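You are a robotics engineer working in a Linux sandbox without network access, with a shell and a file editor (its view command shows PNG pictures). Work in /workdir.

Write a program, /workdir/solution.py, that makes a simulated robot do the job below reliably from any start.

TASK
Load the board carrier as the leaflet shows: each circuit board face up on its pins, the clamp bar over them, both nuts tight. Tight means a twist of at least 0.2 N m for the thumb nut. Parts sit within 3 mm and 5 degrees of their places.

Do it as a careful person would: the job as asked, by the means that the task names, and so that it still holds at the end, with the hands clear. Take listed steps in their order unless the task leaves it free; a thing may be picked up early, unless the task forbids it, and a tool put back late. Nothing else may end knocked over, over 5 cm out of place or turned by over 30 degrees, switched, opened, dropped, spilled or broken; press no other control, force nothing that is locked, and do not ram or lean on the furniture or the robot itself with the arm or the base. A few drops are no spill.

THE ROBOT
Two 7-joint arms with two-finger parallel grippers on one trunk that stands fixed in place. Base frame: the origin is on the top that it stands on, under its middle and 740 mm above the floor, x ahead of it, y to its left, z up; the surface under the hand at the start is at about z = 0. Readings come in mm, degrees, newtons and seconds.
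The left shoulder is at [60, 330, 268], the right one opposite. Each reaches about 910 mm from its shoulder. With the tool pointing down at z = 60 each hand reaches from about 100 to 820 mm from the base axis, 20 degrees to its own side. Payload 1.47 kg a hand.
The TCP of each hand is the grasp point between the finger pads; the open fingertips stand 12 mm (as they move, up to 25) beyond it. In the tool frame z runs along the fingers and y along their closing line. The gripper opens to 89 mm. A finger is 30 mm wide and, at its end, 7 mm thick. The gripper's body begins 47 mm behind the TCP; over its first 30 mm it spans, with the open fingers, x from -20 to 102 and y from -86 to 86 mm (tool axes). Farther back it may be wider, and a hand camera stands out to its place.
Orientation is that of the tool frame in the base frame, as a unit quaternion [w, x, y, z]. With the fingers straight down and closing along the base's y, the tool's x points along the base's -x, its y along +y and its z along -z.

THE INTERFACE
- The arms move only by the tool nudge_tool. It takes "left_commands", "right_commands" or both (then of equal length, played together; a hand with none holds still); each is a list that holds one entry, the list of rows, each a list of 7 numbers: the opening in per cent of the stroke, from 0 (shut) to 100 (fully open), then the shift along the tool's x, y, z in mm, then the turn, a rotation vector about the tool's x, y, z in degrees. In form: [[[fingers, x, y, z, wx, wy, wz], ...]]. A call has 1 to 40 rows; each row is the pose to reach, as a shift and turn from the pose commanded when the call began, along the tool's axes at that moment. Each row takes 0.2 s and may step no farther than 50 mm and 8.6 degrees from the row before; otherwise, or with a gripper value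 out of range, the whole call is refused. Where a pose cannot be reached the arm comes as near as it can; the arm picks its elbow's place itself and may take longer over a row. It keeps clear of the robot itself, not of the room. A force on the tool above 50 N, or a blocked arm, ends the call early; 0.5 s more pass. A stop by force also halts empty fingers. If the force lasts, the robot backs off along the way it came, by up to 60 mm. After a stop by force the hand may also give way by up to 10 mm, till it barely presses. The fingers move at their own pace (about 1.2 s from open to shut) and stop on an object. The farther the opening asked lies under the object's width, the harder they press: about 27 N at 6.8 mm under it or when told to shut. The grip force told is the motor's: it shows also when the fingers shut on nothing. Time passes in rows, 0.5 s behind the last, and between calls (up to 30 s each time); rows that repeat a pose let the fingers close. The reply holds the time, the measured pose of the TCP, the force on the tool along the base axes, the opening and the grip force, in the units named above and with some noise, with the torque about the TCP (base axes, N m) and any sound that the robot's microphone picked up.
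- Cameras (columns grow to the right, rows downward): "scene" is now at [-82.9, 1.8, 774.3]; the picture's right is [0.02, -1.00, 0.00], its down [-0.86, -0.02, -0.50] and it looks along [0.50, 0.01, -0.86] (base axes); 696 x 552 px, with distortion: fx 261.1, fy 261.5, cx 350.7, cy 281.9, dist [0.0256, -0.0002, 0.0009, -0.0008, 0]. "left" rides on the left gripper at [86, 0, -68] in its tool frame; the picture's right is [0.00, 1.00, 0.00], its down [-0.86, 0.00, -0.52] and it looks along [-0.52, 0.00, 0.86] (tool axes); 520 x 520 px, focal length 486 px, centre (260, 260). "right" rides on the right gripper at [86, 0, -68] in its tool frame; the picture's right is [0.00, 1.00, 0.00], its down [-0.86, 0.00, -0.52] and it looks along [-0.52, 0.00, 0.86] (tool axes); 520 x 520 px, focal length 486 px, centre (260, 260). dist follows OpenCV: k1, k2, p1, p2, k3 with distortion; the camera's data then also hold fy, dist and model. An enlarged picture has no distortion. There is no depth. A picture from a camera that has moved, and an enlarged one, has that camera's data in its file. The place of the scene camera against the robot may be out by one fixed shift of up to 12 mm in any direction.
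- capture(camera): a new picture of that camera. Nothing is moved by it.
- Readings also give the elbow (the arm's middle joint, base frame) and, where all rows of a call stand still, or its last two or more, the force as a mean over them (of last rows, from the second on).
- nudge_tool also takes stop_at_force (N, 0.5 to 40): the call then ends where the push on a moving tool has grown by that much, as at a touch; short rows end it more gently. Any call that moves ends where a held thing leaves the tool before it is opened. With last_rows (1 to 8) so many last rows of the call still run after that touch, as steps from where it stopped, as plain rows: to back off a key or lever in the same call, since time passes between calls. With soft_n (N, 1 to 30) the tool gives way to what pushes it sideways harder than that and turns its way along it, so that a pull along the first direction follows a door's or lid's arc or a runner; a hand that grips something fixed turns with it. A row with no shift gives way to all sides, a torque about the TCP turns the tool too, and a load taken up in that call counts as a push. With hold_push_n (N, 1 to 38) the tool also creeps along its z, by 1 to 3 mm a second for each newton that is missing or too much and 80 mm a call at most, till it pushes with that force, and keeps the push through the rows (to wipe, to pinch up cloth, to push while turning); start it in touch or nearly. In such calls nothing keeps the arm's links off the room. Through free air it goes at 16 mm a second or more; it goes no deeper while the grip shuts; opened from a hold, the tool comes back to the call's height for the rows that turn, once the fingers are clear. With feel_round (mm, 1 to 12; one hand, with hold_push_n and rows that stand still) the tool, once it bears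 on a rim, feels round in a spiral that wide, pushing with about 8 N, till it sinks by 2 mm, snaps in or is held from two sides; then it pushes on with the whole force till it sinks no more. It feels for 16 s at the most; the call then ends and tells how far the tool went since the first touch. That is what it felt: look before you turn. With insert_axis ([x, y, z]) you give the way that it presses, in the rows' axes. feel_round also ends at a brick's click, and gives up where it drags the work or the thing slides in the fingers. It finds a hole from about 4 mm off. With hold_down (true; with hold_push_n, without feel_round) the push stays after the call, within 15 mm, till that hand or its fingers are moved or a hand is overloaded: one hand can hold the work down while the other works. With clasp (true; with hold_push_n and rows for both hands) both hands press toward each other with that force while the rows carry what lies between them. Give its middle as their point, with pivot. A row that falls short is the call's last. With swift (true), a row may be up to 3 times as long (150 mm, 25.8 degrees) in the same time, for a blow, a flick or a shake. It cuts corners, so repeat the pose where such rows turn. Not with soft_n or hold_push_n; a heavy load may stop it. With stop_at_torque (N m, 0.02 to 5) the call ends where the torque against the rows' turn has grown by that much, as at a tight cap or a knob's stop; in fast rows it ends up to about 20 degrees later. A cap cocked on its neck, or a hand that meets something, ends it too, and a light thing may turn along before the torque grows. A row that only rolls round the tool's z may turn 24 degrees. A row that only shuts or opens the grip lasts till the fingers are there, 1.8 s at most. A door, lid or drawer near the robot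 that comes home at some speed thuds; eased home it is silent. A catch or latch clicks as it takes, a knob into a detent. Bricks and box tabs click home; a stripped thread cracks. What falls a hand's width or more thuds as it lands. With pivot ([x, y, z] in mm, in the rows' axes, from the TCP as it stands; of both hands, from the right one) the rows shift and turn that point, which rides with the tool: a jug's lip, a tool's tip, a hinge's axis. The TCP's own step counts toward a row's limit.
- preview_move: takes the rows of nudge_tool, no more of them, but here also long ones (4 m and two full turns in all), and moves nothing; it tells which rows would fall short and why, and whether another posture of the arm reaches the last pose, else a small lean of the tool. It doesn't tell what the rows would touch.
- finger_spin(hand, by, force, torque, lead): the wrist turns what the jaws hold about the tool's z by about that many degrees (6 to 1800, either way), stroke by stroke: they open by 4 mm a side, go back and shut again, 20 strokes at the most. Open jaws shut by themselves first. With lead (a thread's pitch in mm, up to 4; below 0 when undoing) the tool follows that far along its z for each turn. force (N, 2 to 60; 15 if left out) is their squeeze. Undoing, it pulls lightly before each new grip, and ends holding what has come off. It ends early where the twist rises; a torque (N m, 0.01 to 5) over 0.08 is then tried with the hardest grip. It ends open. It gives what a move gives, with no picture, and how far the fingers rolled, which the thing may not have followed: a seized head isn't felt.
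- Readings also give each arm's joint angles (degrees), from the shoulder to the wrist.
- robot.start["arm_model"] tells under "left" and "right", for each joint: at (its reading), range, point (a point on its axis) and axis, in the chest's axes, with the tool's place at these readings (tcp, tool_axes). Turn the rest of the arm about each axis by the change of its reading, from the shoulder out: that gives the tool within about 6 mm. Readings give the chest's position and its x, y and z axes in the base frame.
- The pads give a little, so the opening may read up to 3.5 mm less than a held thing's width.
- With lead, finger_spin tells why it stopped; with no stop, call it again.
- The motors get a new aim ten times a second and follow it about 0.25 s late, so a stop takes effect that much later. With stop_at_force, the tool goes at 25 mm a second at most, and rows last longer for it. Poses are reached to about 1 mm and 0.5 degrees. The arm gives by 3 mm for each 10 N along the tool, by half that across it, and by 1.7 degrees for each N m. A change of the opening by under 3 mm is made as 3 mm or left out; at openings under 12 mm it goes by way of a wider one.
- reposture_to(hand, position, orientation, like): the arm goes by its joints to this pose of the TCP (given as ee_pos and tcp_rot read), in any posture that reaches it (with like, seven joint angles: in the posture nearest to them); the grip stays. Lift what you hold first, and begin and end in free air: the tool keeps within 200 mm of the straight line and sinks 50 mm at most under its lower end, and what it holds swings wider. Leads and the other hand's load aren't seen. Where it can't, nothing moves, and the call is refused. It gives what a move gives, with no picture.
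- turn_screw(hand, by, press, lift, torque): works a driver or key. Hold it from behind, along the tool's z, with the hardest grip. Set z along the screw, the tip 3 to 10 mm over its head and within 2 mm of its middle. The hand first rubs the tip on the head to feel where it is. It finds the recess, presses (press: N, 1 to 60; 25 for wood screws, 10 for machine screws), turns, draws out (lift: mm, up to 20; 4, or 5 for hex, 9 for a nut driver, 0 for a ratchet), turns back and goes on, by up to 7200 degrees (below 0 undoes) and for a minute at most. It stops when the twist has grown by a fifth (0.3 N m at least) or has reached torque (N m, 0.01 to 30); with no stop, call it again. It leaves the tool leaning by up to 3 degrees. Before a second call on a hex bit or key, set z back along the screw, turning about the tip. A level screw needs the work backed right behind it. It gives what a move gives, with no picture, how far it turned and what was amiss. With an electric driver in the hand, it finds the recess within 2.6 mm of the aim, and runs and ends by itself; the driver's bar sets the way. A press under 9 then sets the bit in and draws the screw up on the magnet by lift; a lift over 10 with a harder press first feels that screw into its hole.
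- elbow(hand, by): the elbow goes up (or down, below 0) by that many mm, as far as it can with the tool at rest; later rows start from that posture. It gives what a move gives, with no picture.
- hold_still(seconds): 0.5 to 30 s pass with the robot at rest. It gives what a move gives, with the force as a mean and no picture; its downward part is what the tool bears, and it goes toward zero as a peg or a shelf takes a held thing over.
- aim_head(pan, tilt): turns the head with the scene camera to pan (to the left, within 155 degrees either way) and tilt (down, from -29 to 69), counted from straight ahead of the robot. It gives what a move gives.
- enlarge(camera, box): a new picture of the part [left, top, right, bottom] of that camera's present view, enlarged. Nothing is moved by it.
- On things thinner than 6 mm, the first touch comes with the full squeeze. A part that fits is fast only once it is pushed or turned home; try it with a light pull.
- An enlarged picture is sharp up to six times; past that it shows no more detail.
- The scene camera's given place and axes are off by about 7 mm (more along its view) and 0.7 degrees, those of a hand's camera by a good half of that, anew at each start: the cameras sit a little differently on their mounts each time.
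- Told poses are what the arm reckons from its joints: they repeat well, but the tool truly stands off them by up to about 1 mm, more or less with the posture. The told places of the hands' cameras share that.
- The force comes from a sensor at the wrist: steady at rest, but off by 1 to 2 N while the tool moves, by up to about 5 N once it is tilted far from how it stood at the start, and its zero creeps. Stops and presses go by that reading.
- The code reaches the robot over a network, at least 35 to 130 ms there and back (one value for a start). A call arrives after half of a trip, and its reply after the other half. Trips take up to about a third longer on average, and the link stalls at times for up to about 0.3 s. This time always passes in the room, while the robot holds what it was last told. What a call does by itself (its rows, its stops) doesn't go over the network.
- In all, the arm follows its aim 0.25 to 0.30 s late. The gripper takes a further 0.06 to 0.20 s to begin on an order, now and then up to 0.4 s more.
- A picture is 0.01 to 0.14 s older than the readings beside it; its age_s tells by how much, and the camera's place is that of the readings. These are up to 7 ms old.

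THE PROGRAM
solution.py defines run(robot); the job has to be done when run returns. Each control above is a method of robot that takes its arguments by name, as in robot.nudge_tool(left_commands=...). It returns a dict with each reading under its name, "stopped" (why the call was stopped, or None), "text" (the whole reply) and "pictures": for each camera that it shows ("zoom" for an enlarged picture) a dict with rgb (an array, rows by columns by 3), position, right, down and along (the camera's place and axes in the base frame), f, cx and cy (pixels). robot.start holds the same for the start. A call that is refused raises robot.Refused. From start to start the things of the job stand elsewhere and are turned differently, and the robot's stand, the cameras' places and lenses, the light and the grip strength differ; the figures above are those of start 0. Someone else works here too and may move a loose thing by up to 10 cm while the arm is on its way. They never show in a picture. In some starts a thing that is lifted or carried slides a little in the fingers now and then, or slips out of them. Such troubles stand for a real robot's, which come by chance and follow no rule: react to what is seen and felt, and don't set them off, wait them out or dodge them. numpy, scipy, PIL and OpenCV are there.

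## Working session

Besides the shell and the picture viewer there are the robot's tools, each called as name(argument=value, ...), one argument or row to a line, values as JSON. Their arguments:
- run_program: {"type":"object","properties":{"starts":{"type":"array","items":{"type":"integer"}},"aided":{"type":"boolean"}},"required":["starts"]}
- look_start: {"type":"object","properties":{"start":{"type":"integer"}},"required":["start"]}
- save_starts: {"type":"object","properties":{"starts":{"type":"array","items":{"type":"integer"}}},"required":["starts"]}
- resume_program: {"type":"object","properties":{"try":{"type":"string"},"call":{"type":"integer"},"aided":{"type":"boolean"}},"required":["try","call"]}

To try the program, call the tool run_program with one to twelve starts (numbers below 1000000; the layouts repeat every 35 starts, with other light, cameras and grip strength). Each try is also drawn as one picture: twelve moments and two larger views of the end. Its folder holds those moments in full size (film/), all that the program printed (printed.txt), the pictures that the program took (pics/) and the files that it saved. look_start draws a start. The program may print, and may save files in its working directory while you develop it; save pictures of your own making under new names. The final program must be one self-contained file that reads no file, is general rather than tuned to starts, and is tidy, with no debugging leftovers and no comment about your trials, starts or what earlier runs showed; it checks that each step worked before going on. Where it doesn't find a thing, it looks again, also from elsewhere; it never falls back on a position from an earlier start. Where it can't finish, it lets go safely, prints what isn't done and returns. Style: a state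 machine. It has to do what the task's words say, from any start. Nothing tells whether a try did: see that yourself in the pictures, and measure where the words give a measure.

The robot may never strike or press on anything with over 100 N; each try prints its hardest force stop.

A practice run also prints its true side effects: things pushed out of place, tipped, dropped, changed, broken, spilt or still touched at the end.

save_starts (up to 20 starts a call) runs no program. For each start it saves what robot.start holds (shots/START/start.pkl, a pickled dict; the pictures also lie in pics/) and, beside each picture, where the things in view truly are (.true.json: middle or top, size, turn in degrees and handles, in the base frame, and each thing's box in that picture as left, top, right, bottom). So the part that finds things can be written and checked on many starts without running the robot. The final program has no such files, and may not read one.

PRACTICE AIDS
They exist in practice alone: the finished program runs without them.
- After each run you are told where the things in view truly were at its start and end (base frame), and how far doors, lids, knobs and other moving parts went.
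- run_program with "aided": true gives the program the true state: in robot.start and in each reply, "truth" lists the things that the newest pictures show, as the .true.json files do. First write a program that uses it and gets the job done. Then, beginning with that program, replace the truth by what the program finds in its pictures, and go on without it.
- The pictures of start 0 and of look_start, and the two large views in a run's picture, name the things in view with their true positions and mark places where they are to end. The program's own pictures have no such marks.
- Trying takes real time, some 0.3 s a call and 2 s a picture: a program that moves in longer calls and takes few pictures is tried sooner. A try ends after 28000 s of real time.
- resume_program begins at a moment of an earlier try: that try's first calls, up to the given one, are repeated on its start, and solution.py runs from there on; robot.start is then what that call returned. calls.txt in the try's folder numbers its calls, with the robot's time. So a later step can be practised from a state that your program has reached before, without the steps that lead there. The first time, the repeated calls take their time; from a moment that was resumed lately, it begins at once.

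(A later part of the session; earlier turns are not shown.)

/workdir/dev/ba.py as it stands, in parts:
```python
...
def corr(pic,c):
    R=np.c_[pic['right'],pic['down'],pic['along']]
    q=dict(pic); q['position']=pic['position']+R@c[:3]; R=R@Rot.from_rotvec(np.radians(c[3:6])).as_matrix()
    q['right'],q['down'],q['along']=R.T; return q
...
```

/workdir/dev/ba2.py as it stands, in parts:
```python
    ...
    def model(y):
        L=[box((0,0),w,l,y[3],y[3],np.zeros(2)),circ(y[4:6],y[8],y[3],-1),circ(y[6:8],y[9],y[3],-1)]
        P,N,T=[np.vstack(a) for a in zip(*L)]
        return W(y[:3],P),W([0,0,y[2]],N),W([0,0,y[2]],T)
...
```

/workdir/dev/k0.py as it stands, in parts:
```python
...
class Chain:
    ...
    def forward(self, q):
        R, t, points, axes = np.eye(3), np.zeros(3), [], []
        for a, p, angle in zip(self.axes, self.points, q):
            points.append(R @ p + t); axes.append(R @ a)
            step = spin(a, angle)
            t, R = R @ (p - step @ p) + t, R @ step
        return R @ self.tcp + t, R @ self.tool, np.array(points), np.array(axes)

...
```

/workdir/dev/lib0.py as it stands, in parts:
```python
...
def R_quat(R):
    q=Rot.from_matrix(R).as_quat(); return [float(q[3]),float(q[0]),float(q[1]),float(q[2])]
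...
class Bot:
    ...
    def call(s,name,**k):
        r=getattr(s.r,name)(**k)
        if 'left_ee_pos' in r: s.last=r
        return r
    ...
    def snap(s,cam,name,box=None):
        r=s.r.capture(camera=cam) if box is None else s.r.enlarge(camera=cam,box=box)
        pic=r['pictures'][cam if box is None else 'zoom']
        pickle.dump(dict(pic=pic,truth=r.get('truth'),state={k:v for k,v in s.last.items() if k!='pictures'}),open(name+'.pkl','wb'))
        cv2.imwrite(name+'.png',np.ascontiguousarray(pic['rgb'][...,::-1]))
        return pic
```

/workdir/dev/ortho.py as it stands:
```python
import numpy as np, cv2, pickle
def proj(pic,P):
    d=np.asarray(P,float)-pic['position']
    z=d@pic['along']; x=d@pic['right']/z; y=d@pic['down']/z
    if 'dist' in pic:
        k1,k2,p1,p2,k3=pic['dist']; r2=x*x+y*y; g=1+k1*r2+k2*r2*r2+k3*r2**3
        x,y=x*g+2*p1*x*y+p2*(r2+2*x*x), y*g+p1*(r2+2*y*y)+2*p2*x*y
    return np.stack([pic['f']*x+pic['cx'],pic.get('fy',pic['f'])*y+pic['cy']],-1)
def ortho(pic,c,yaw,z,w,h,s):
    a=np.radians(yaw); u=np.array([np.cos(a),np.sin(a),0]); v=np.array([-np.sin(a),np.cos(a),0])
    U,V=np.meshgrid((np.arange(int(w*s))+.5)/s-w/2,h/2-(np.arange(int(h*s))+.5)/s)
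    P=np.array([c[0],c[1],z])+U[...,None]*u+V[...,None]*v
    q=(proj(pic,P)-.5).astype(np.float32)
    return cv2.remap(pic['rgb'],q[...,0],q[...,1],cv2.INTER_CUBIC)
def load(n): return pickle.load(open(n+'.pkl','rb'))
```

View /workdir/v.png

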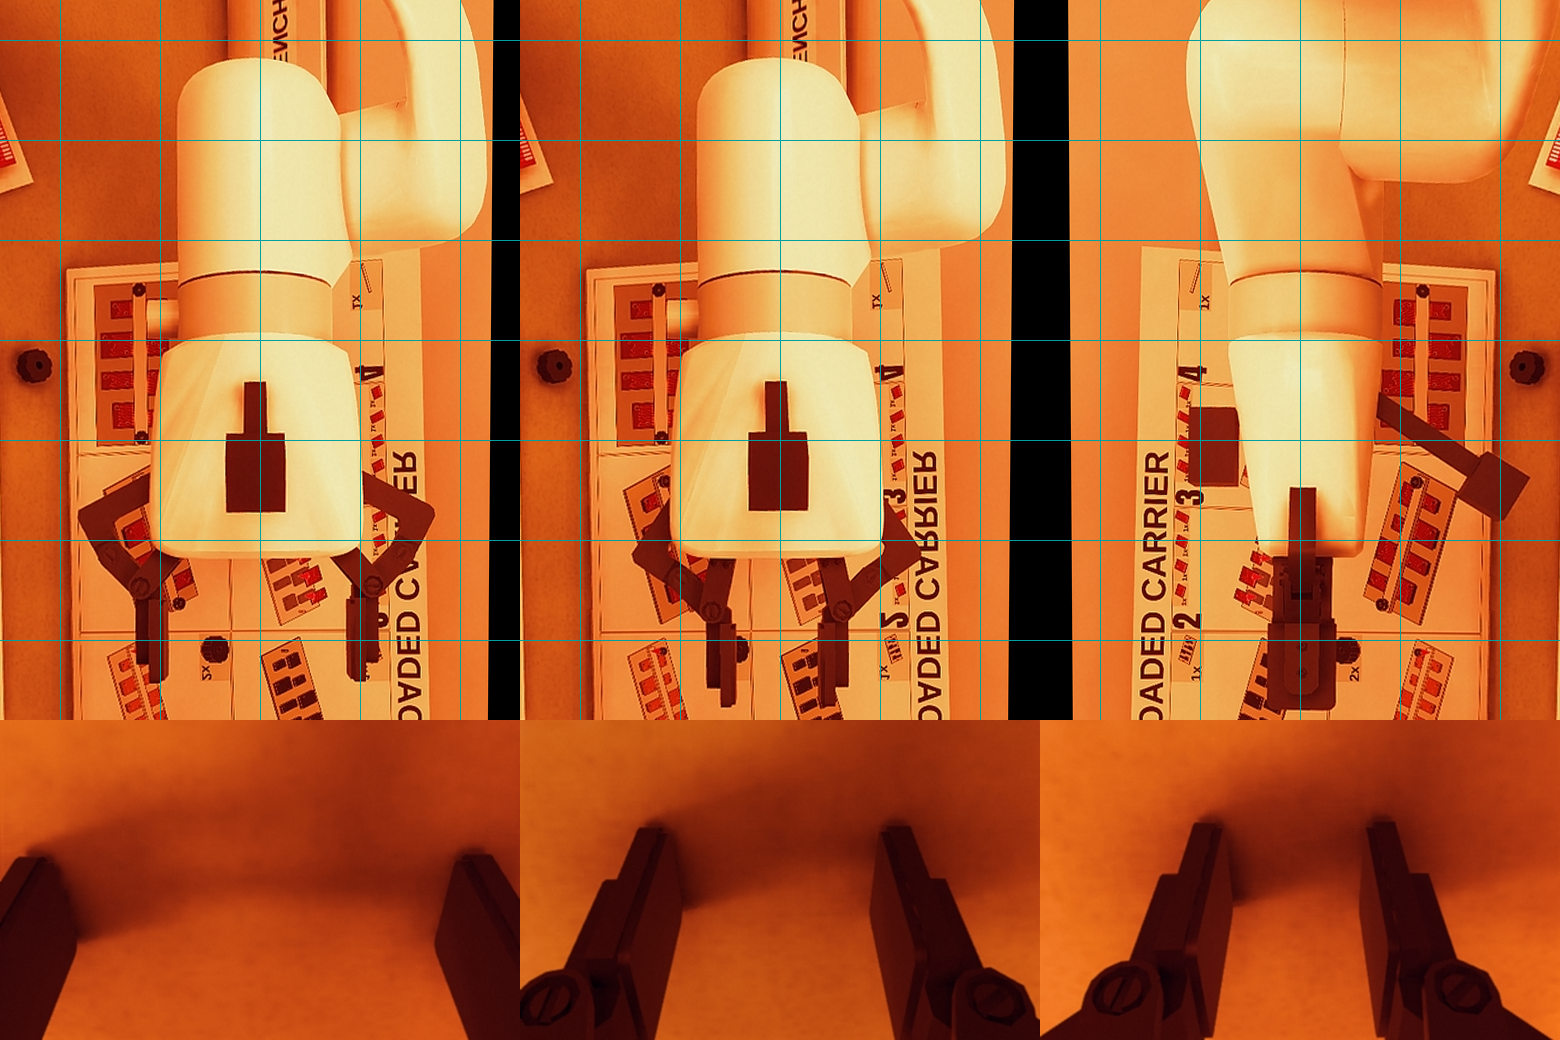

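```bash
cd /workdir
cat dev/lib0.py dev/k0.py > dev/t.py; cat >> dev/t.py <<'E'
import sys; sys.path.insert(0,'/workdir/dev'); from ortho import *
def balls(c,q,o=89):
    p,R,P,A=c.forward(q); S,E,W=P[0],P[3],P[4]; up=A[2]*c.sign[2]; fo=A[4]*c.sign[4]
    k=40+.3*o
    hand=[(0,o/2+7,0,18),(0,-o/2-7,0,18),(0,k,-62,20),(0,-k,-62,20),(3,25,-75,32),(3,-25,-75,32),(0,16,-120,38),(0,-16,-120,38),(90,0,-72,24),(55,0,-105,14),(0,0,-168,42),(0,-55,-162,14),(0,0,-210,44),(0,0,-250,46)]
    L=[(*(p+R@h[:3]),h[3]) for h in hand]
    def add(a,b,r,n):
        for t in np.linspace(0,1,n): L.append((*(a+(b-a)*t),r))
    add(W,W+70*A[5],46,2); add(W+70*A[5]-50*fo,W+60*A[5]-110*fo,42,2); add(W-150*fo,W-200*fo,48,2); add(W-240*fo+20*A[3],E+75*A[3],56,3); add(E,E+75*A[3],56,2)
    add(S+190*up,E,56,3); add(S+75*A[1],S+75*A[1]+130*up,58,3); add(S-[0,0,240],S,58,5)
    return np.array(L)
out=[]
for s in (0,4,25,7):
    d=pickle.load(open(f'/workdir/shots/{s}/start.pkl','rb')); pic=d['pictures']['scene']; im=pic['rgb'].copy()
    Ls=[balls(Chain(d['arm_model'][h],np.array(d['chest position'])),d[h+'_joint angles']) for h in('left','right')]
    Ls.append(np.array([(20-90*t,0,30+500*t,40) for t in np.linspace(0,1,7)]))
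    for b in np.vstack(Ls):
        v=b[:3]-pic['position']; D=np.linalg.norm(v); v/=D; e1=np.cross(v,[0,1,0.1]); e1/=np.linalg.norm(e1); e2=np.cross(v,e1); a=np.linspace(0,6.283,30)[:,None]
        cv2.polylines(im,[proj(pic,b[:3]+b[3]*(np.cos(a)*e1+np.sin(a)*e2)).astype(np.int32)],True,(0,90,255),1,cv2.LINE_AA)
    out.append(im)
cv2.imwrite('/workdir/v.png',np.vstack([np.hstack(out[:2]),np.hstack(out[2:])])[...,::-1])
E
python3 dev/t.py
cat > dev/t2.py <<'E'
from ba import *
x,names,grp=pickle.load(open('/workdir/dev/ba.pkl','rb'))
D4='/workdir/runs/004_start0/'
def grid(o,s,w,h,step=5):
    o=o.copy()
    for u in np.arange(-(w//2//step)*step,w/2,step): cv2.line(o,(int((u+w/2)*s),0),(int((u+w/2)*s),12 if u%10 else (25 if u else 50)),(0,255,255),1)
    for v in np.arange(-(h//2//step)*step,h/2,step): cv2.line(o,(0,int((v+h/2)*s)),(12 if v%10 else (25 if v else 50),int((v+h/2)*s)),(0,255,255),1)
    return o
a=ortho(corr(load(D4+'a_board')['pic'],x[:6]),(383.8,-288.2),-117.2,16.6,60,80,8)
b=ortho(corr(load(D+'r0_z0')['pic'],x[:6]),(345.4,-362.2),62.9,16.6,44,80,8)
c=ortho(corr(load(D4+'a_nut')['pic'],x[:6]),(523,-158),0,18,40,40,8); c=np.clip(c*2.5,0,255).astype(np.uint8)
d=ortho(corr(load(D4+'a_nut')['pic'],x[:6]),(473+146*np.cos(np.radians(-91)),-31+146*np.sin(np.radians(-91))),-91,12,40,40,8)
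cv2.imwrite('/workdir/v2.png',np.hstack([grid(a,8,60,80),grid(b,8,44,80),np.vstack([grid(c,8,40,40),grid(d,8,40,40)])])[...,::-1])
# bar in one picture
pic=corr(load(D+'c1')['pic'],x[:6]+x[35:41])
def tri(obs):
    A=0;b=0
    for pic,(u,v) in obs:
        r=pic['along']+pic['right']*(u-pic['cx'])/pic['f']+pic['down']*(v-pic['cy'])/pic['f']; r/=np.linalg.norm(r); M=np.eye(3)-np.outer(r,r); A=A+M; b=b+M@pic['position']
    return np.linalg.solve(A,b)
sc=load(D4+'a_leaf')['pic']; hl=corr(load(D4+'a_leaf2')['pic'],x[:6])
def onz(pic,u,v,z):
    r=pic['along']+pic['right']*(u-pic['cx'])/pic['f']+pic['down']*(v-pic['cy'])/pic['f']; return pic['position']+r*(z-pic['position'][2])/r[2]
print('leaflet scene',onz(sc,48,483,2),onz(sc,589,499,2),onz(sc,23,48,265),onz(sc,658,69,265))
print('leaflet hand',onz(hl,520-45,520-367,2),onz(hl,520-495,520-367,2))
print('bar holes',onz(hl,520-77,520-456.3,12),onz(hl,520-453.3,520-456.8,12),'ends',onz(hl,520-53.5,520-474,12),onz(hl,520-476,520-474.5,12))
E
cd dev; python3 t2.py
```

```text
leaflet scene [563.43 189.86   2.  ] [ 556.84 -236.57    2.  ] [719.23 184.19 265.  ] [ 705.62 -240.01  265.  ]
leaflet hand [571.19 175.51   2.  ] [ 564.67 -248.33    2.  ]
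bar holes [475.45 116.01  12.  ] [ 470.97 -176.74   12.  ] ends [461.44 129.86  12.  ] [ 456.69 -189.31   12.  ]
```

View /workdir/v.png

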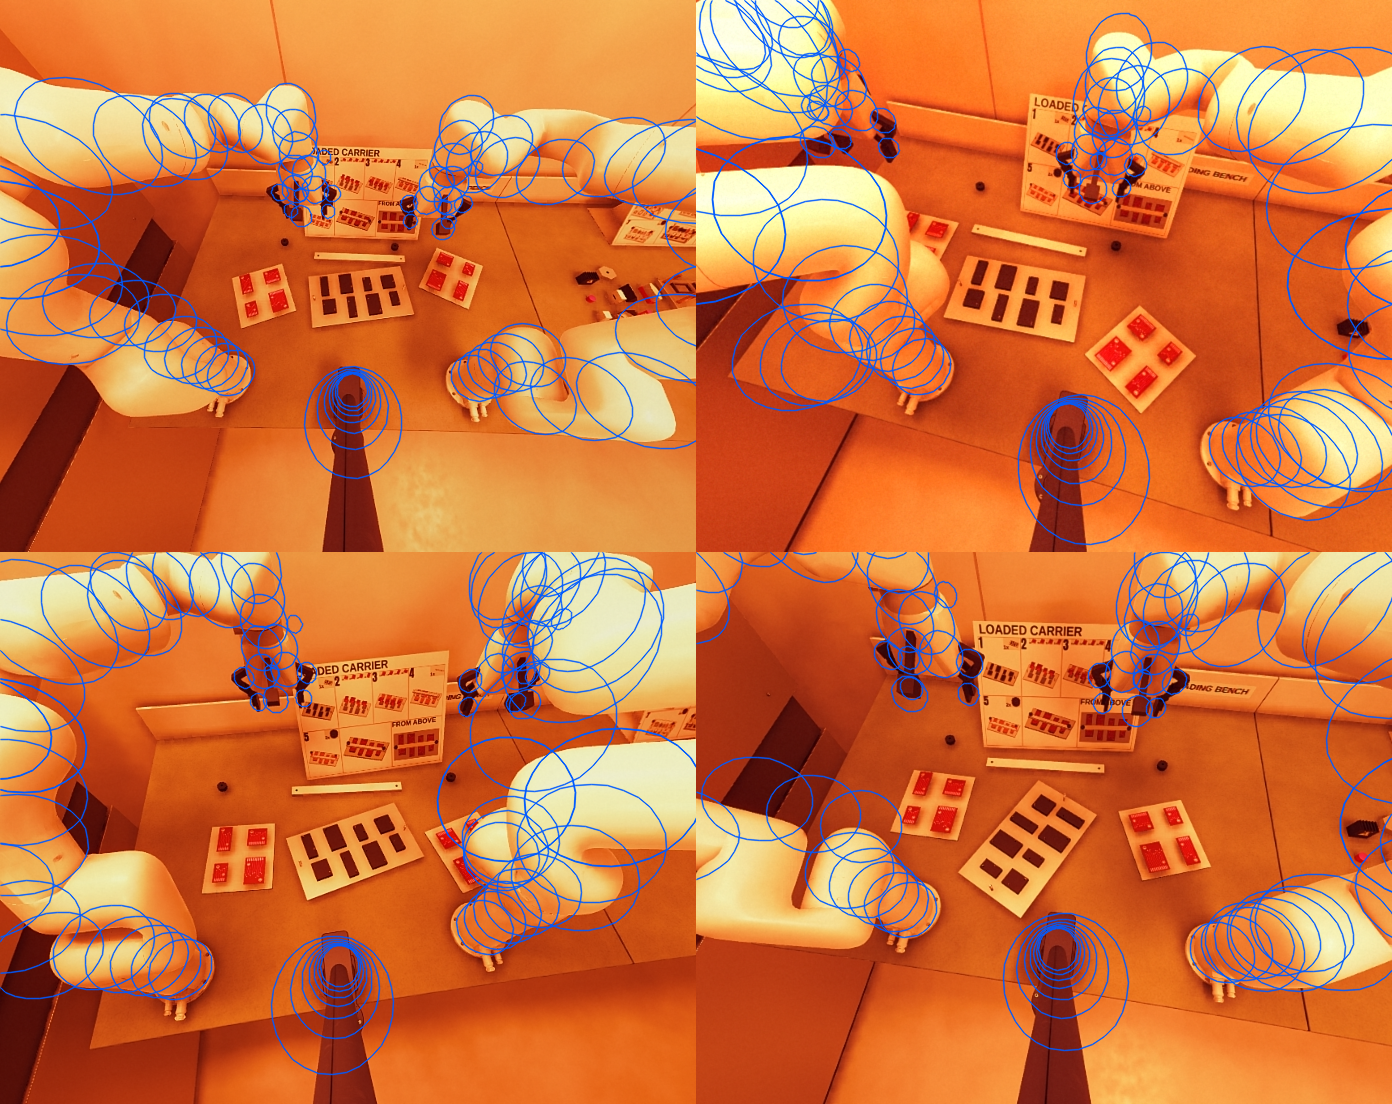

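View /workdir/v2.png

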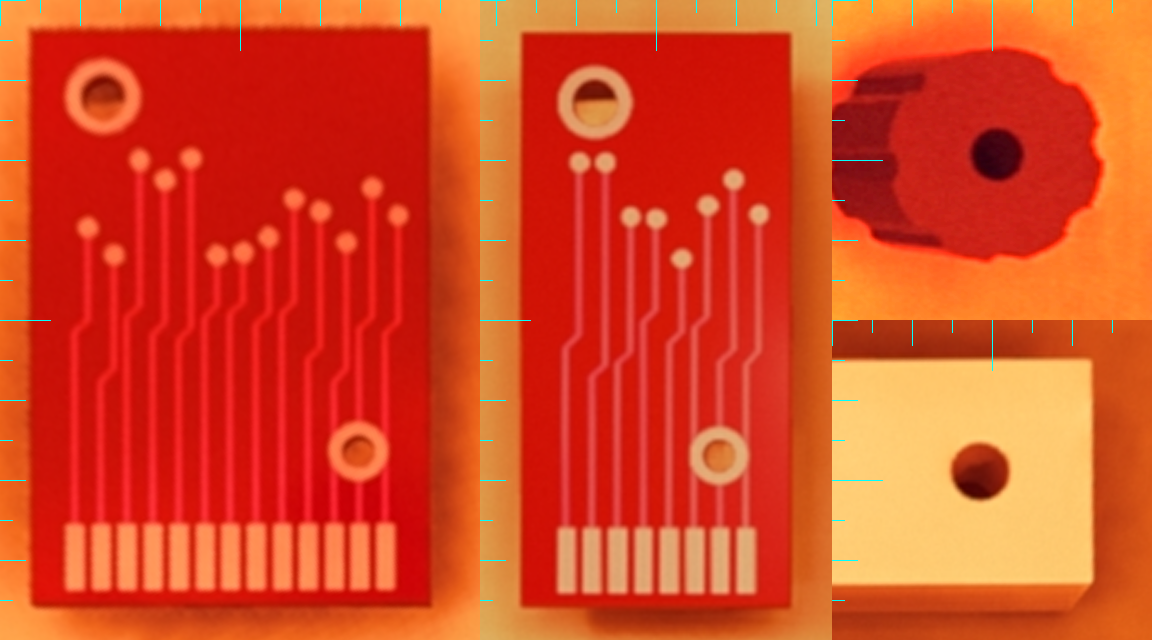

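```bash
cd /workdir
cat dev/lib0.py dev/k0.py > dev/t.py; cat >> dev/t.py <<'E'
import sys; sys.path.insert(0,'/workdir/dev'); from ortho import *
out=[]
d=pickle.load(open(f'/workdir/shots/0/start.pkl','rb'))
for n,h in (('h0','left'),('h3','right')):
    pic=load('/workdir/runs/006_start0/'+n)['pic']; im=pic['rgb'].copy()
    c=Chain(d['arm_model'][h],np.array(d['chest position'])); p,R,P,A=c.forward(d[h+'_joint angles'])
    for j,r in((1,58),(3,50),(5,42)):
      for off,col in((0,(0,0,0)),(75,(0,90,255)),(-75,(0,200,0))):
        b=P[j]+off*A[j]
        v=b-pic['position']; v/=np.linalg.norm(v); e1=np.cross(v,[0,1,0.1]); e1/=np.linalg.norm(e1); e2=np.cross(v,e1); a=np.linspace(0,6.283,30)[:,None]
        cv2.polylines(im,[proj(pic,b+r*(np.cos(a)*e1+np.sin(a)*e2)).astype(np.int32)],True,col,1,cv2.LINE_AA)
    out.append(im[150:500,200:696] if h=='left' else im[150:500,:496])
cv2.imwrite('/workdir/v.png',cv2.resize(np.hstack(out),None,fx=1.4,fy=1.4)[...,::-1])
E
python3 dev/t.py
```

```text
(no output)
```

View /workdir/v.png

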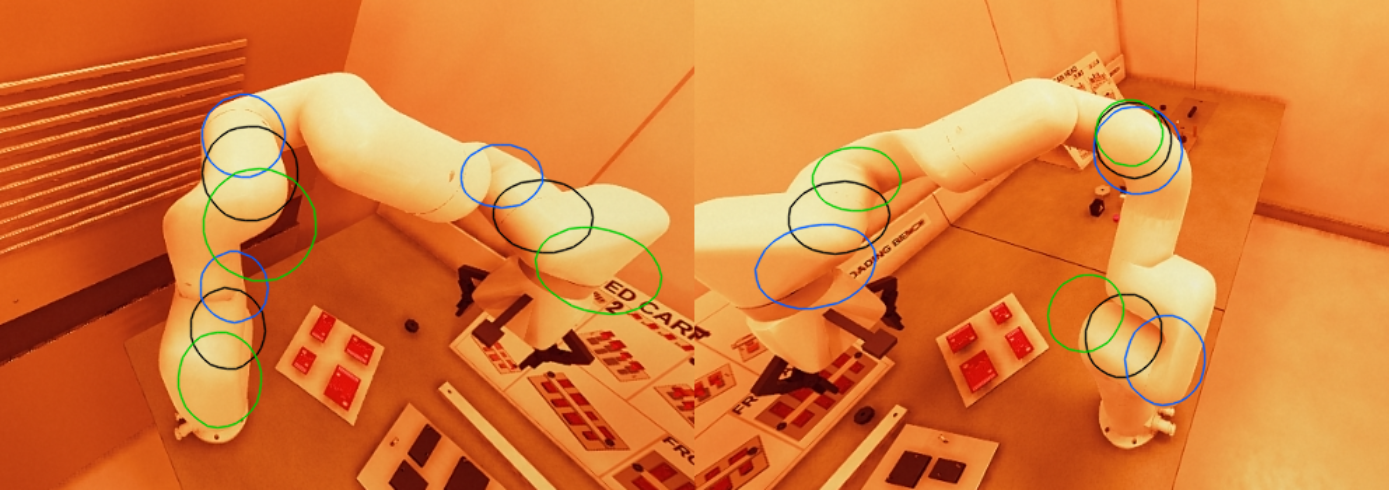

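```bash
cd /workdir
cat > dev/p1.py <<'E'
"""Load the board carrier: eight circuit boards on their pins, the clamp bar, two thumb nuts.

Things are found by matching edge models to the pictures. The scene camera gives the overview;
the hand cameras, calibrated on the carrier, guide each grasp and each fit. Arm postures are
planned against a sphere model of the robot, the leaflet and the cabinet beside the bench.
Lengths are in mm, angles in degrees, and poses are 4 x 4 matrices.
"""
from dataclasses import dataclass

import cv2
import numpy as np
from scipy.ndimage import map_coordinates, maximum_filter
from scipy.spatial.transform import Rotation


# ---------------------------------------------------------------- poses

def turn(vector):
    """The rotation matrix of a rotation vector."""
    return cv2.Rodrigues(np.radians(np.asarray(vector, float)))[0]


def pose_at(x=0.0, y=0.0, z=0.0, yaw=0.0):
    pose = np.eye(4)
    pose[:3, :3], pose[:3, 3] = turn([0, 0, yaw]), (x, y, z)
    return pose


def turned(vector):
    pose = np.eye(4)
    pose[:3, :3] = turn(vector)
    return pose


def inverse(pose):
    return np.linalg.inv(pose)


def carry(pose, points):
    return np.asarray(points, float) @ pose[:3, :3].T + pose[:3, 3]


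def as_step(pose):
    """Shift and rotation vector of a pose."""
    return np.r_[pose[:3, 3], Rotation.from_matrix(pose[:3, :3]).as_rotvec(degrees=True)]


def stepped(pose, step):
    """The pose shifted, and turned about its own origin, along the base axes."""
    moved = pose.copy()
    moved[:3, 3] += step[:3]
    moved[:3, :3] = turn(step[3:]) @ pose[:3, :3]
    return moved


def raised(pose, by):
    return pose_at(z=by) @ pose


def yaw_of(pose):
    return float(np.degrees(np.arctan2(pose[1, 0], pose[0, 0])))


def tilt_of(pose):
    return float(np.degrees(np.arccos(np.clip(abs(pose[2, 2]), 0, 1))))


def level(pose, z):
    return pose_at(pose[0, 3], pose[1, 3], z, yaw_of(pose))


def apart(a, b):
    """The distance between two poses, seen from above."""
    return float(np.linalg.norm(a[:2, 3] - b[:2, 3]))


def wrap(angle):
    return (angle + 180.0) % 360.0 - 180.0


FINGERS_DOWN = turned([0, 180, 0])


# ---------------------------------------------------------------- the things of the job

PLATE_TOP, PAD_TOP, PIN_TOP, STUD_TOP, STUD_OFFSET = 10.0, 20.0, 29.0, 41.0, 146.0
REST_TOP, BOARD_THICK, BAR_THICK, NUT_TALL = 15.0, 1.6, 12.0, 18.0
BENCH_WIDE, BENCH_NEAR, BENCH_FAR = 1150.0, 60.0, 740.0
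LEAFLET_WIDE, LEAFLET_LONG, LEAFLET_RISE = 420.0, 305.0, 60.0
BOARD_SIZES = {'narrow': (34, 72), 'large': (50, 72), 'small': (34, 50), 'square': (50, 50)}

# The leaflet's steps 2 and 3: kind of board, middle of its pad on the carrier, side of its rest.
PADS = [('large', -39, 43, 'right'), ('narrow', -109, 43, 'left'),
        ('small', 31, 32, 'left'), ('square', 101, 32, 'left'),
        ('large', 39, -43, 'left'), ('square', -101, -32, 'right'),
        ('narrow', -31, -43, 'right'), ('small', 109, -32, 'right')]

# An edge sample is a row: place, outward direction, +1 if the outside is brighter, height of the
# side wall under it, colour channel, widest search that can't mistake it, least contrast.
GREEN, REDNESS, RED = range(3)
PLACE, OUTWARD, SIGN, WALL, CHANNEL, LIMIT, CONTRAST = slice(0, 3), slice(3, 5), 5, 6, 7, 8, 9


def edges(points, outward, z, sign, channel, wall=0.0, limit=99.0, contrast=8.0):
    rows = np.zeros((len(points), 10))
    rows[:, :2], rows[:, 2], rows[:, OUTWARD] = points, z, outward
    rows[:, SIGN:] = sign, wall, channel, limit, contrast
    return rows


def rectangle(middle, size, spacing, **look):
    rows = []
    for outward in np.array([(1, 0), (-1, 0), (0, 1), (0, -1)]):
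        along = np.abs(outward[::-1])
        length = float(along @ size)
        steps = np.linspace(-1, 1, max(3, int(length / spacing))) * (length / 2 - 2.5)
        points = np.add(middle, outward * size / 2) + steps[:, None] * along
        rows.append(edges(points, outward, **look))
    return np.vstack(rows)


def circle(middle, radius, count, **look):
    angles = np.arange(count) * 2 * np.pi / count
    outward = np.c_[np.cos(angles), np.sin(angles)]
    return edges(middle + radius * outward, outward, **look)


def placed(rows, pose):
    rows = rows.copy()
    rows[:, PLACE] = carry(pose, rows[:, PLACE])
    rows[:, OUTWARD] = rows[:, OUTWARD] @ pose[:2, :2].T
    return rows


def board_edges(wide, long):
    """Outline, the rings round the two holes and the row of contacts."""
    gold = dict(z=0, sign=1, channel=REDNESS)
    count = int((wide - 8) / 3.2)
    pitch = (wide - 8) / count
    middles = (np.arange(count) - (count - 1) / 2) * pitch
    row = np.c_[middles, np.full(count, -long / 2)]
    return np.vstack([
        rectangle((0, 0), (wide, long), 3.5, z=0, sign=-1, channel=REDNESS, wall=BOARD_THICK),
        circle((9 - wide / 2, long / 2 - 9), 4.6, 16, **gold),
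        circle((wide / 2 - 9, 19 - long / 2), 3.7, 14, **gold),
        edges(row + (0, 10), (0, 1), **gold),
        edges(row + (0, 1.7), (0, -1), limit=1.3, **gold),
        edges(row + (0.36 * pitch, 6), (1, 0), limit=0.9, **gold),
        edges(row + (-0.36 * pitch, 6), (-1, 0), limit=0.9, **gold)])


@dataclass
class Shape:
    """A thing's edge model. Its frame lies in the middle of its top."""
    edges: np.ndarray
    size: tuple = (0, 0, 0)
    period: float = 360.0       # it looks the same after this turn; 0 if round
    grain: float = 1.5          # mm a pixel at which it is searched for

    def corners(self, margin=0.0):
        x, y, z = self.size
        return np.array([(i * (x / 2 + margin), j * (y / 2 + margin), -k * z)
                         for i in (-1, 1) for j in (-1, 1) for k in (0, 1)])


SHAPES = {kind: Shape(board_edges(*size), (*size, BOARD_THICK))
          for kind, size in BOARD_SIZES.items()}
SHAPES['bar'] = Shape(np.vstack(
    [rectangle((0, 0), (320, 28), 4, z=0, sign=-1, channel=GREEN)]
    + [circle((x, 0), 3.5, 16, z=0, sign=1, channel=GREEN) for x in (-STUD_OFFSET, STUD_OFFSET)]),
    (320, 28, BAR_THICK), period=180, grain=2.5)
SHAPES['nut'] = Shape(np.vstack([
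    circle((0, 0), 13.1, 40, z=0, sign=1, channel=RED, wall=12),
    circle((0, 0), 3.25, 20, z=0, sign=1, channel=RED, limit=1.3, contrast=3)]),
    (27, 27, NUT_TALL), period=0, grain=2.0)
LEAFLET = Shape(rectangle((0, LEAFLET_LONG / 2), (LEAFLET_WIDE, LEAFLET_LONG), 8,
                          z=0, sign=-1, channel=GREEN), (LEAFLET_WIDE, LEAFLET_LONG, 0))
BAR_SEAT = pose_at(z=PAD_TOP + BOARD_THICK + BAR_THICK - PLATE_TOP)


def pad_seat(index):
    """Where a board belongs, in the carrier's frame (the middle of the plate's top)."""
    _, x, y, _ = PADS[index]
    return pose_at(x, y, PAD_TOP + BOARD_THICK - PLATE_TOP, 0 if y > 0 else 180)


def nut_seat(side):
    return pose_at(side * STUD_OFFSET, 0, NUT_TALL) @ BAR_SEAT


def carrier_shape(loaded=(), barred=False):
    """The carrier as it looks with boards on these pads."""
    rows = [rectangle((0, 0), (319, 183), 16, z=0, sign=-1, channel=GREEN)]
    for index, (kind, x, y, _) in enumerate(PADS):
        wide, long = BOARD_SIZES[kind]
        if index in loaded:
            rows.append(placed(SHAPES[kind].edges, pad_seat(index)))
        else:
            rows.append(rectangle((x, y), (wide - 8.3, long - 2.3), 3.5, z=PAD_TOP - PLATE_TOP,
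                                  sign=1, channel=GREEN, wall=PAD_TOP - PLATE_TOP))
    rows = np.vstack(rows)
    return Shape(rows[np.abs(rows[:, 1]) > 22] if barred else rows, (320, 184, PLATE_TOP), grain=3.0)
E
cat > dev/p2.py <<'E'


# ---------------------------------------------------------------- seeing

# How far a fit may take a thing from where it is expected: shift and turn along the base axes.
LEVEL = np.array([20, 20, 0.02, 0.01, 0.01, 20])
RESTING = np.array([20, 20, 0.7, 0.1, 0.1, 20])
ANYHOW = np.array([20, 20, 8, 12, 12, 20])


class View:
    """A picture, its camera's pose, and the parts of it that are hidden."""

    def __init__(self, picture, correction=np.eye(4)):
        told = np.eye(4)
        axes = np.c_[picture['right'], picture['down'], picture['along']]
        told[:3, :3], told[:3, 3] = Rotation.from_matrix(axes).as_matrix(), picture['position']
        self.told, self.camera = told, told @ correction
        self.focal = np.array([picture['f'], picture.get('fy', picture['f'])])
        self.centre = np.array([picture['cx'], picture['cy']]) - 0.5
        self.lens = picture.get('dist')
        rgb = cv2.GaussianBlur(np.asarray(picture['rgb'], np.float32), (0, 0), 0.7)
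        self.channels = [rgb[..., 1].copy(), rgb[..., 0] - 1.6 * rgb[..., 1], rgb[..., 0].copy()]
        self.clear = np.zeros(rgb.shape[:2], np.uint8)
        self.clear[3:-3, 3:-3] = 1

    def project(self, points):
        local = (points - self.camera[:3, 3]) @ self.camera[:3, :3]
        flat = local[..., :2] / np.maximum(local[..., 2:], 1.0)
        if self.lens is not None:
            k1, k2, p1, p2, k3 = self.lens
            x, y = np.moveaxis(np.clip(flat, -2.5, 2.5), -1, 0)
            r2 = x * x + y * y
            gain = 1 + k1 * r2 + k2 * r2 ** 2 + k3 * r2 ** 3
            flat = np.stack([x * gain + 2 * p1 * x * y + p2 * (r2 + 2 * x * x),
                             y * gain + p1 * (r2 + 2 * y * y) + 2 * p2 * x * y], -1)
        return flat * self.focal + self.centre

    def hide(self, corners):
        """Ignore from now on what lies behind the convex body with these corners."""
        pixels = np.clip(self.project(corners), -5000, 5000).astype(np.int32)
        cv2.fillConvexPoly(self.clear, cv2.convexHull(pixels), 0)

    def shows(self, points):
        pixels = np.round(self.project(points)).astype(int)
        columns = np.clip(pixels[..., 0], 0, self.clear.shape[1] - 1)
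        return self.clear[np.clip(pixels[..., 1], 0, self.clear.shape[0] - 1), columns] > 0

    def from_above(self, channel, points):
        """The channel's values at a grid of points, and which of them are in view."""
        pixels = self.project(points).astype(np.float32)
        rows, columns = pixels.shape[0] // 2, pixels.shape[1] // 2
        stride = np.linalg.norm(pixels[rows, columns] - pixels[rows, columns - 1])
        image = cv2.GaussianBlur(self.channels[channel], (0, 0), float(np.clip(stride / 2.5, 0.3, 6)))
        return (cv2.remap(image, pixels, None, cv2.INTER_LINEAR, borderMode=cv2.BORDER_REPLICATE),
                cv2.remap(self.clear, pixels, None, cv2.INTER_NEAREST))

    def match(self, rows, pose, reach):
        """Look for each edge sample within `reach` mm of where the pose puts it.

        Gives, for the samples in view: their places, the pixels that they move across their edge
        for each mm, how many pixels away the edge is, and whether one was there at all.
        """
        points = carry(pose, rows[:, PLACE])
        outward = rows[:, OUTWARD] @ pose[:3, :2].T
        facing = np.einsum('ij,ij->i', self.camera[:3, 3] - points, outward) > 0
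        points = points - np.outer(facing * rows[:, WALL], pose[:3, 2])
        pixels = self.project(points)
        slopes = np.stack([self.project(points + 0.1 * axis) - pixels for axis in np.eye(3)], -1) * 10
        along = np.einsum('ijk,ik->ij', slopes, np.cross(pose[:3, 2], outward))
        along /= np.linalg.norm(along, axis=1, keepdims=True) + 1e-9
        across = along[:, ::-1] * (1, -1)
        rate = np.einsum('ij,ijk->ik', across, slopes)
        scale = np.einsum('ij,ij->i', rate, outward)
        way = (np.sign(scale) * rows[:, SIGN])[:, None]
        across, rate, scale = across * way, rate * way, np.abs(scale)
        use = self.shows(points) & (rows[:, LIMIT] >= reach) & (rows[:, LIMIT] * scale > 1.6)
        rows, points, pixels, along, across, rate, scale = (
            a[use] for a in (rows, points, pixels, along, across, rate, scale))

        radius = np.clip(reach * scale, 1.5, 45)
        steps = np.arange(-2 * np.ceil(radius.max(initial=2)) - 2, 2 * np.ceil(radius.max(initial=2)) + 3) / 2
        profile = np.zeros((len(rows), len(steps)))
        for channel, image in enumerate(self.channels):
            mine = rows[:, CHANNEL] == channel
            for aside in (-1, 0, 1) if mine.any() else ():
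                at = (pixels[mine] + aside * along[mine])[:, None] + steps[:, None] * across[mine, None]
                profile[mine] += map_coordinates(image, [at[..., 1], at[..., 0]], order=1, mode='nearest') / 3
        rise, steps = profile[:, 2:] - profile[:, :-2], steps[1:-1]
        before, here, after = rise[:, :-2], rise[:, 1:-1], rise[:, 2:]
        distance = np.abs(steps[1:-1]) / radius[:, None]
        peaks = (here >= before) & (here > after) & (distance <= 1) & (here > rows[:, [CONTRAST]] / 2)
        best = np.arange(len(rows)), np.argmax(peaks * here * (1 - 0.5 * distance ** 2), axis=1)
        bend = np.minimum(before[best] - 2 * here[best] + after[best], -1e-6)
        offset = steps[1:-1][best[1]] + np.clip(0.25 * (before[best] - after[best]) / bend, -0.5, 0.5)
        return points, rate, offset, peaks[best]


def motion_rates(points, rate, pivot):
    """How the edges move in the picture with a shift and a turn about the pivot."""
    return np.c_[rate, np.radians(np.cross(points - pivot, rate))]


def robust_step(rates, offsets, spread, so_far):
    """The step that best explains the offsets, unmoved by strays and held back by `spread`."""
    step, prior = np.zeros(rates.shape[1]), 1 / np.square(spread)
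    for _ in range(5):
        misses = offsets - rates @ step
        width = max(0.5, 1.5 * np.median(np.abs(misses)))
        weights = 1 / (width ** 2 + misses ** 2)
        step = np.linalg.solve((rates.T * weights) @ rates + np.diag(prior),
                               (rates.T * weights) @ offsets - prior * so_far)
    return step


def reaches(first):
    return [first] + [r for r in (9, 6, 4, 2.5, 1.8, 1.25, 0.85, 0.7) if r < first]


@dataclass
class Sighting:
    pose: np.ndarray
    score: float    # the share of the edges in view that lie where they should
    seen: float     # the share of all edges that are in view


def judge(shape, pose, views):
    good = count = 0
    for view in views:
        _, _, offsets, found = view.match(shape.edges, pose, 0.7)
        good, count = good + np.sum(found & (np.abs(offsets) < 1.5)), count + len(found)
    points = carry(pose, shape.edges[:, PLACE])
    seen = np.any([view.shows(points) for view in views], axis=0).mean()
    return Sighting(pose, good / max(count, 1), float(seen))


def fit(shape, pose, views, spread, reach=4.0):
    """Move a pose until the shape's edges lie on those in the views."""
    total = np.zeros(6)
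    for distance in reaches(reach):
        rates, offsets = [], []
        for view in views:
            points, rate, offset, found = view.match(shape.edges, pose, distance)
            rates.append(motion_rates(points[found], rate[found], pose[:3, 3]))
            offsets.append(offset[found])
        if sum(map(len, offsets)) < 10:
            return Sighting(pose, 0.0, 0.0)
        step = robust_step(np.vstack(rates), np.concatenate(offsets), spread, total)
        pose, total = stepped(pose, step), total + step
    return judge(shape, pose, views)


def calibrate(shape, pose, views, spread, mount_spread, wobble):
    """Fit a thing's pose and the mounting error of the camera that took all the views.

    `wobble` is how much each view's told pose may be out besides. Gives the sighting and the
    correction, which multiplies the camera's told pose from the right.
    """
    spread = np.r_[spread, mount_spread, np.tile(wobble, len(views))]
    total = np.zeros(len(spread))

    def correction(step):
        return stepped(np.eye(4), step)

    for distance in reaches(10.0):
        rates, offsets = [], []
        for index, view in enumerate(views):
            points, rate, offset, found = view.match(shape.edges, pose, distance)
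            points, rate, axes = points[found], rate[found], view.camera[:3, :3]
            block = np.zeros((len(points), len(spread)))
            block[:, :6] = motion_rates(points, rate, pose[:3, 3])
            block[:, 6:12] = -motion_rates((points - view.camera[:3, 3]) @ axes, rate @ axes, 0)
            block[:, 12 + 6 * index:18 + 6 * index] = block[:, 6:12]
            rates.append(block)
            offsets.append(offset[found])
        if sum(map(len, offsets)) < 30:
            return Sighting(pose, 0.0, 0.0), np.eye(4)
        step = robust_step(np.vstack(rates), np.concatenate(offsets), spread, total)
        pose, total = stepped(pose, step[:6]), total + step
        for view, own in zip(views, total[12:].reshape(-1, 6)):
            view.camera = view.told @ correction(total[6:12] + own)
    return judge(shape, pose, views), correction(total[6:12])


def grid(region, z, grain):
    """Points over the region (x from, x to, y from, y to); columns run along x, rows along y."""
    x, y = np.meshgrid(np.arange(region[0], region[1], grain), np.arange(region[2], region[3], grain))
    return np.stack([x, y, np.full(x.shape, z)], -1)


def around(pose, radius):
    x, y = pose[:2, 3]
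    return x - radius, x + radius, y - radius, y + radius


def edge_directions(views, channel, points):
    """The direction of the edges at a grid of points, with a length up to 1 for strong ones."""
    total, count = np.zeros(points.shape[:2] + (2,), np.float32), 0
    for view in views:
        image, clear = view.from_above(channel, points)
        clear = cv2.erode(clear, np.ones((3, 3)))[..., None]
        slope = np.stack(np.gradient(cv2.GaussianBlur(image, (0, 0), 0.8))[::-1], -1)
        total += clear * slope / (np.linalg.norm(slope, axis=-1, keepdims=True) + 7)
        count = count + clear
    return cv2.GaussianBlur(total / np.maximum(count, 1), (0, 0), 0.8)


def guesses(shape, views, region, z, count, yaws=None):
    """The level poses in the region at which the shape's edges match the views best."""
    rows, grain = shape.edges[shape.edges[:, LIMIT] > 5], shape.grain
    half = int(np.linalg.norm(rows[:, :2], axis=1).max() / grain) + 2
    points = grid(np.add(region, np.array([-1, 1, -1, 1]) * half * grain), z, grain)
    channels = sorted(set(rows[:, CHANNEL].astype(int)))
    field = np.concatenate([edge_directions(views, channel, points) for channel in channels], -1)
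    if yaws is None:
        yaws = np.arange(0, max(shape.period, 1), min(6.0, 190 / half))
    scores = []
    for yaw in yaws:
        spun = placed(rows, pose_at(yaw=yaw))
        cells = np.round(spun[:, :2] / grain).astype(int) + half
        template = np.zeros((2 * half + 1, 2 * half + 1, field.shape[2]), np.float32)
        for axis in (0, 1):
            layer = 2 * np.searchsorted(channels, rows[:, CHANNEL]) + axis
            np.add.at(template, (cells[:, 1], cells[:, 0], layer), spun[:, 3 + axis] * rows[:, SIGN])
        scores.append(cv2.matchTemplate(field, template, cv2.TM_CCORR) / len(rows))
    best, which = np.max(scores, axis=0), np.argmax(scores, axis=0)
    peaks = np.argwhere((best == maximum_filter(best, 11)) & (best > 0.08))
    peaks = sorted(map(tuple, peaks), key=lambda cell: -best[cell])[:count]
    return [pose_at(*points[row + half, column + half], yaws[which[row, column]]) for row, column in peaks]


def search(shape, views, region, z, spread=LEVEL, count=3, yaws=None):
    """Sightings of a shape in a region, the best first."""
    starts = guesses(shape, views, region, z, count, yaws)
    if shape.period == 360:
        starts += [start @ pose_at(yaw=180) for start in starts]
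    found = [fit(shape, start, views, spread, 6.0) for start in starts]
    distinct = []
    for sighting in sorted(found, key=lambda s: -s.score * min(1.0, s.seen + 0.3)):
        if all(apart(sighting.pose, other.pose) > 15 for other in distinct):
            distinct.append(sighting)
    return distinct


def find_leaflet(view, region):
    """The leaflet's pose, from the middle of its lower edge; None if it isn't seen."""
    foot = Shape(LEAFLET.edges[LEAFLET.edges[:, 1] < 45], grain=3.0)
    starts = guesses(foot, [view], region, 0.0, 8, np.arange(-135, -44, 1.5))
    found = [fit(LEAFLET, start @ turned([LEAFLET_RISE, 0, 0]), [view],
                 np.array([30, 30, 2, 1, 1, 10]), 20.0) for start in starts]
    best = max(found, key=lambda s: s.score, default=None)
    return best.pose if best and best.score > 0.55 else None


def find_bench_edge(view):
    """The y of the bench's left edge, where the cabinet stands; None if it isn't seen."""
    points = grid((400, 720, 420, 860), 0.0, 2.0)
    image, _ = view.from_above(GREEN, points)
    fall = -np.median(np.gradient(np.log(cv2.GaussianBlur(image, (0, 0), 1.5) + 10), axis=0), axis=1)
    clear = np.flatnonzero(fall > max(0.025, 0.6 * fall.max()))
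    return float(points[clear[0], 0, 1]) if len(clear) else None
E
cat dev/lib0.py dev/k0.py > solution.py; cat >> solution.py <<'E'
import sys
def run(robot):
    b=Bot(robot)
    C={h:Chain(robot.start['arm_model'][h],np.array(robot.start['chest position'])) for h in('left','right')}
    q=[80,0,-70,75,0,105,0]
    for h in C:
        p,R,_,_=C[h].forward(q)
        r=b.call('reposture_to',hand=h,position=[float(x) for x in p],orientation=R_quat(R),like=q)
        print(h,r[h+'_joint angles'],r['stopped'])
    robot.aim_head(pan=3,tilt=60)
    pic=b.snap('scene','s')
    def proj(P):
        d=np.asarray(P,float)-pic['position']; z=d@pic['along']; return np.stack([pic['f']*(d@pic['right'])/z+pic['cx'],pic['f']*(d@pic['down'])/z+pic['cy']],-1)
    for i,y in enumerate((-330,40,410)):
        px=proj([(x,y+dy,0) for x in (60,700) for dy in(-210,210)])
        lo=np.maximum(px.min(0),0); hi=np.minimum(px.max(0),[696,552])
        b.snap('scene','t%d'%i,[int(v) for v in (*lo,*hi)])
E
```

```text
(no output)
```

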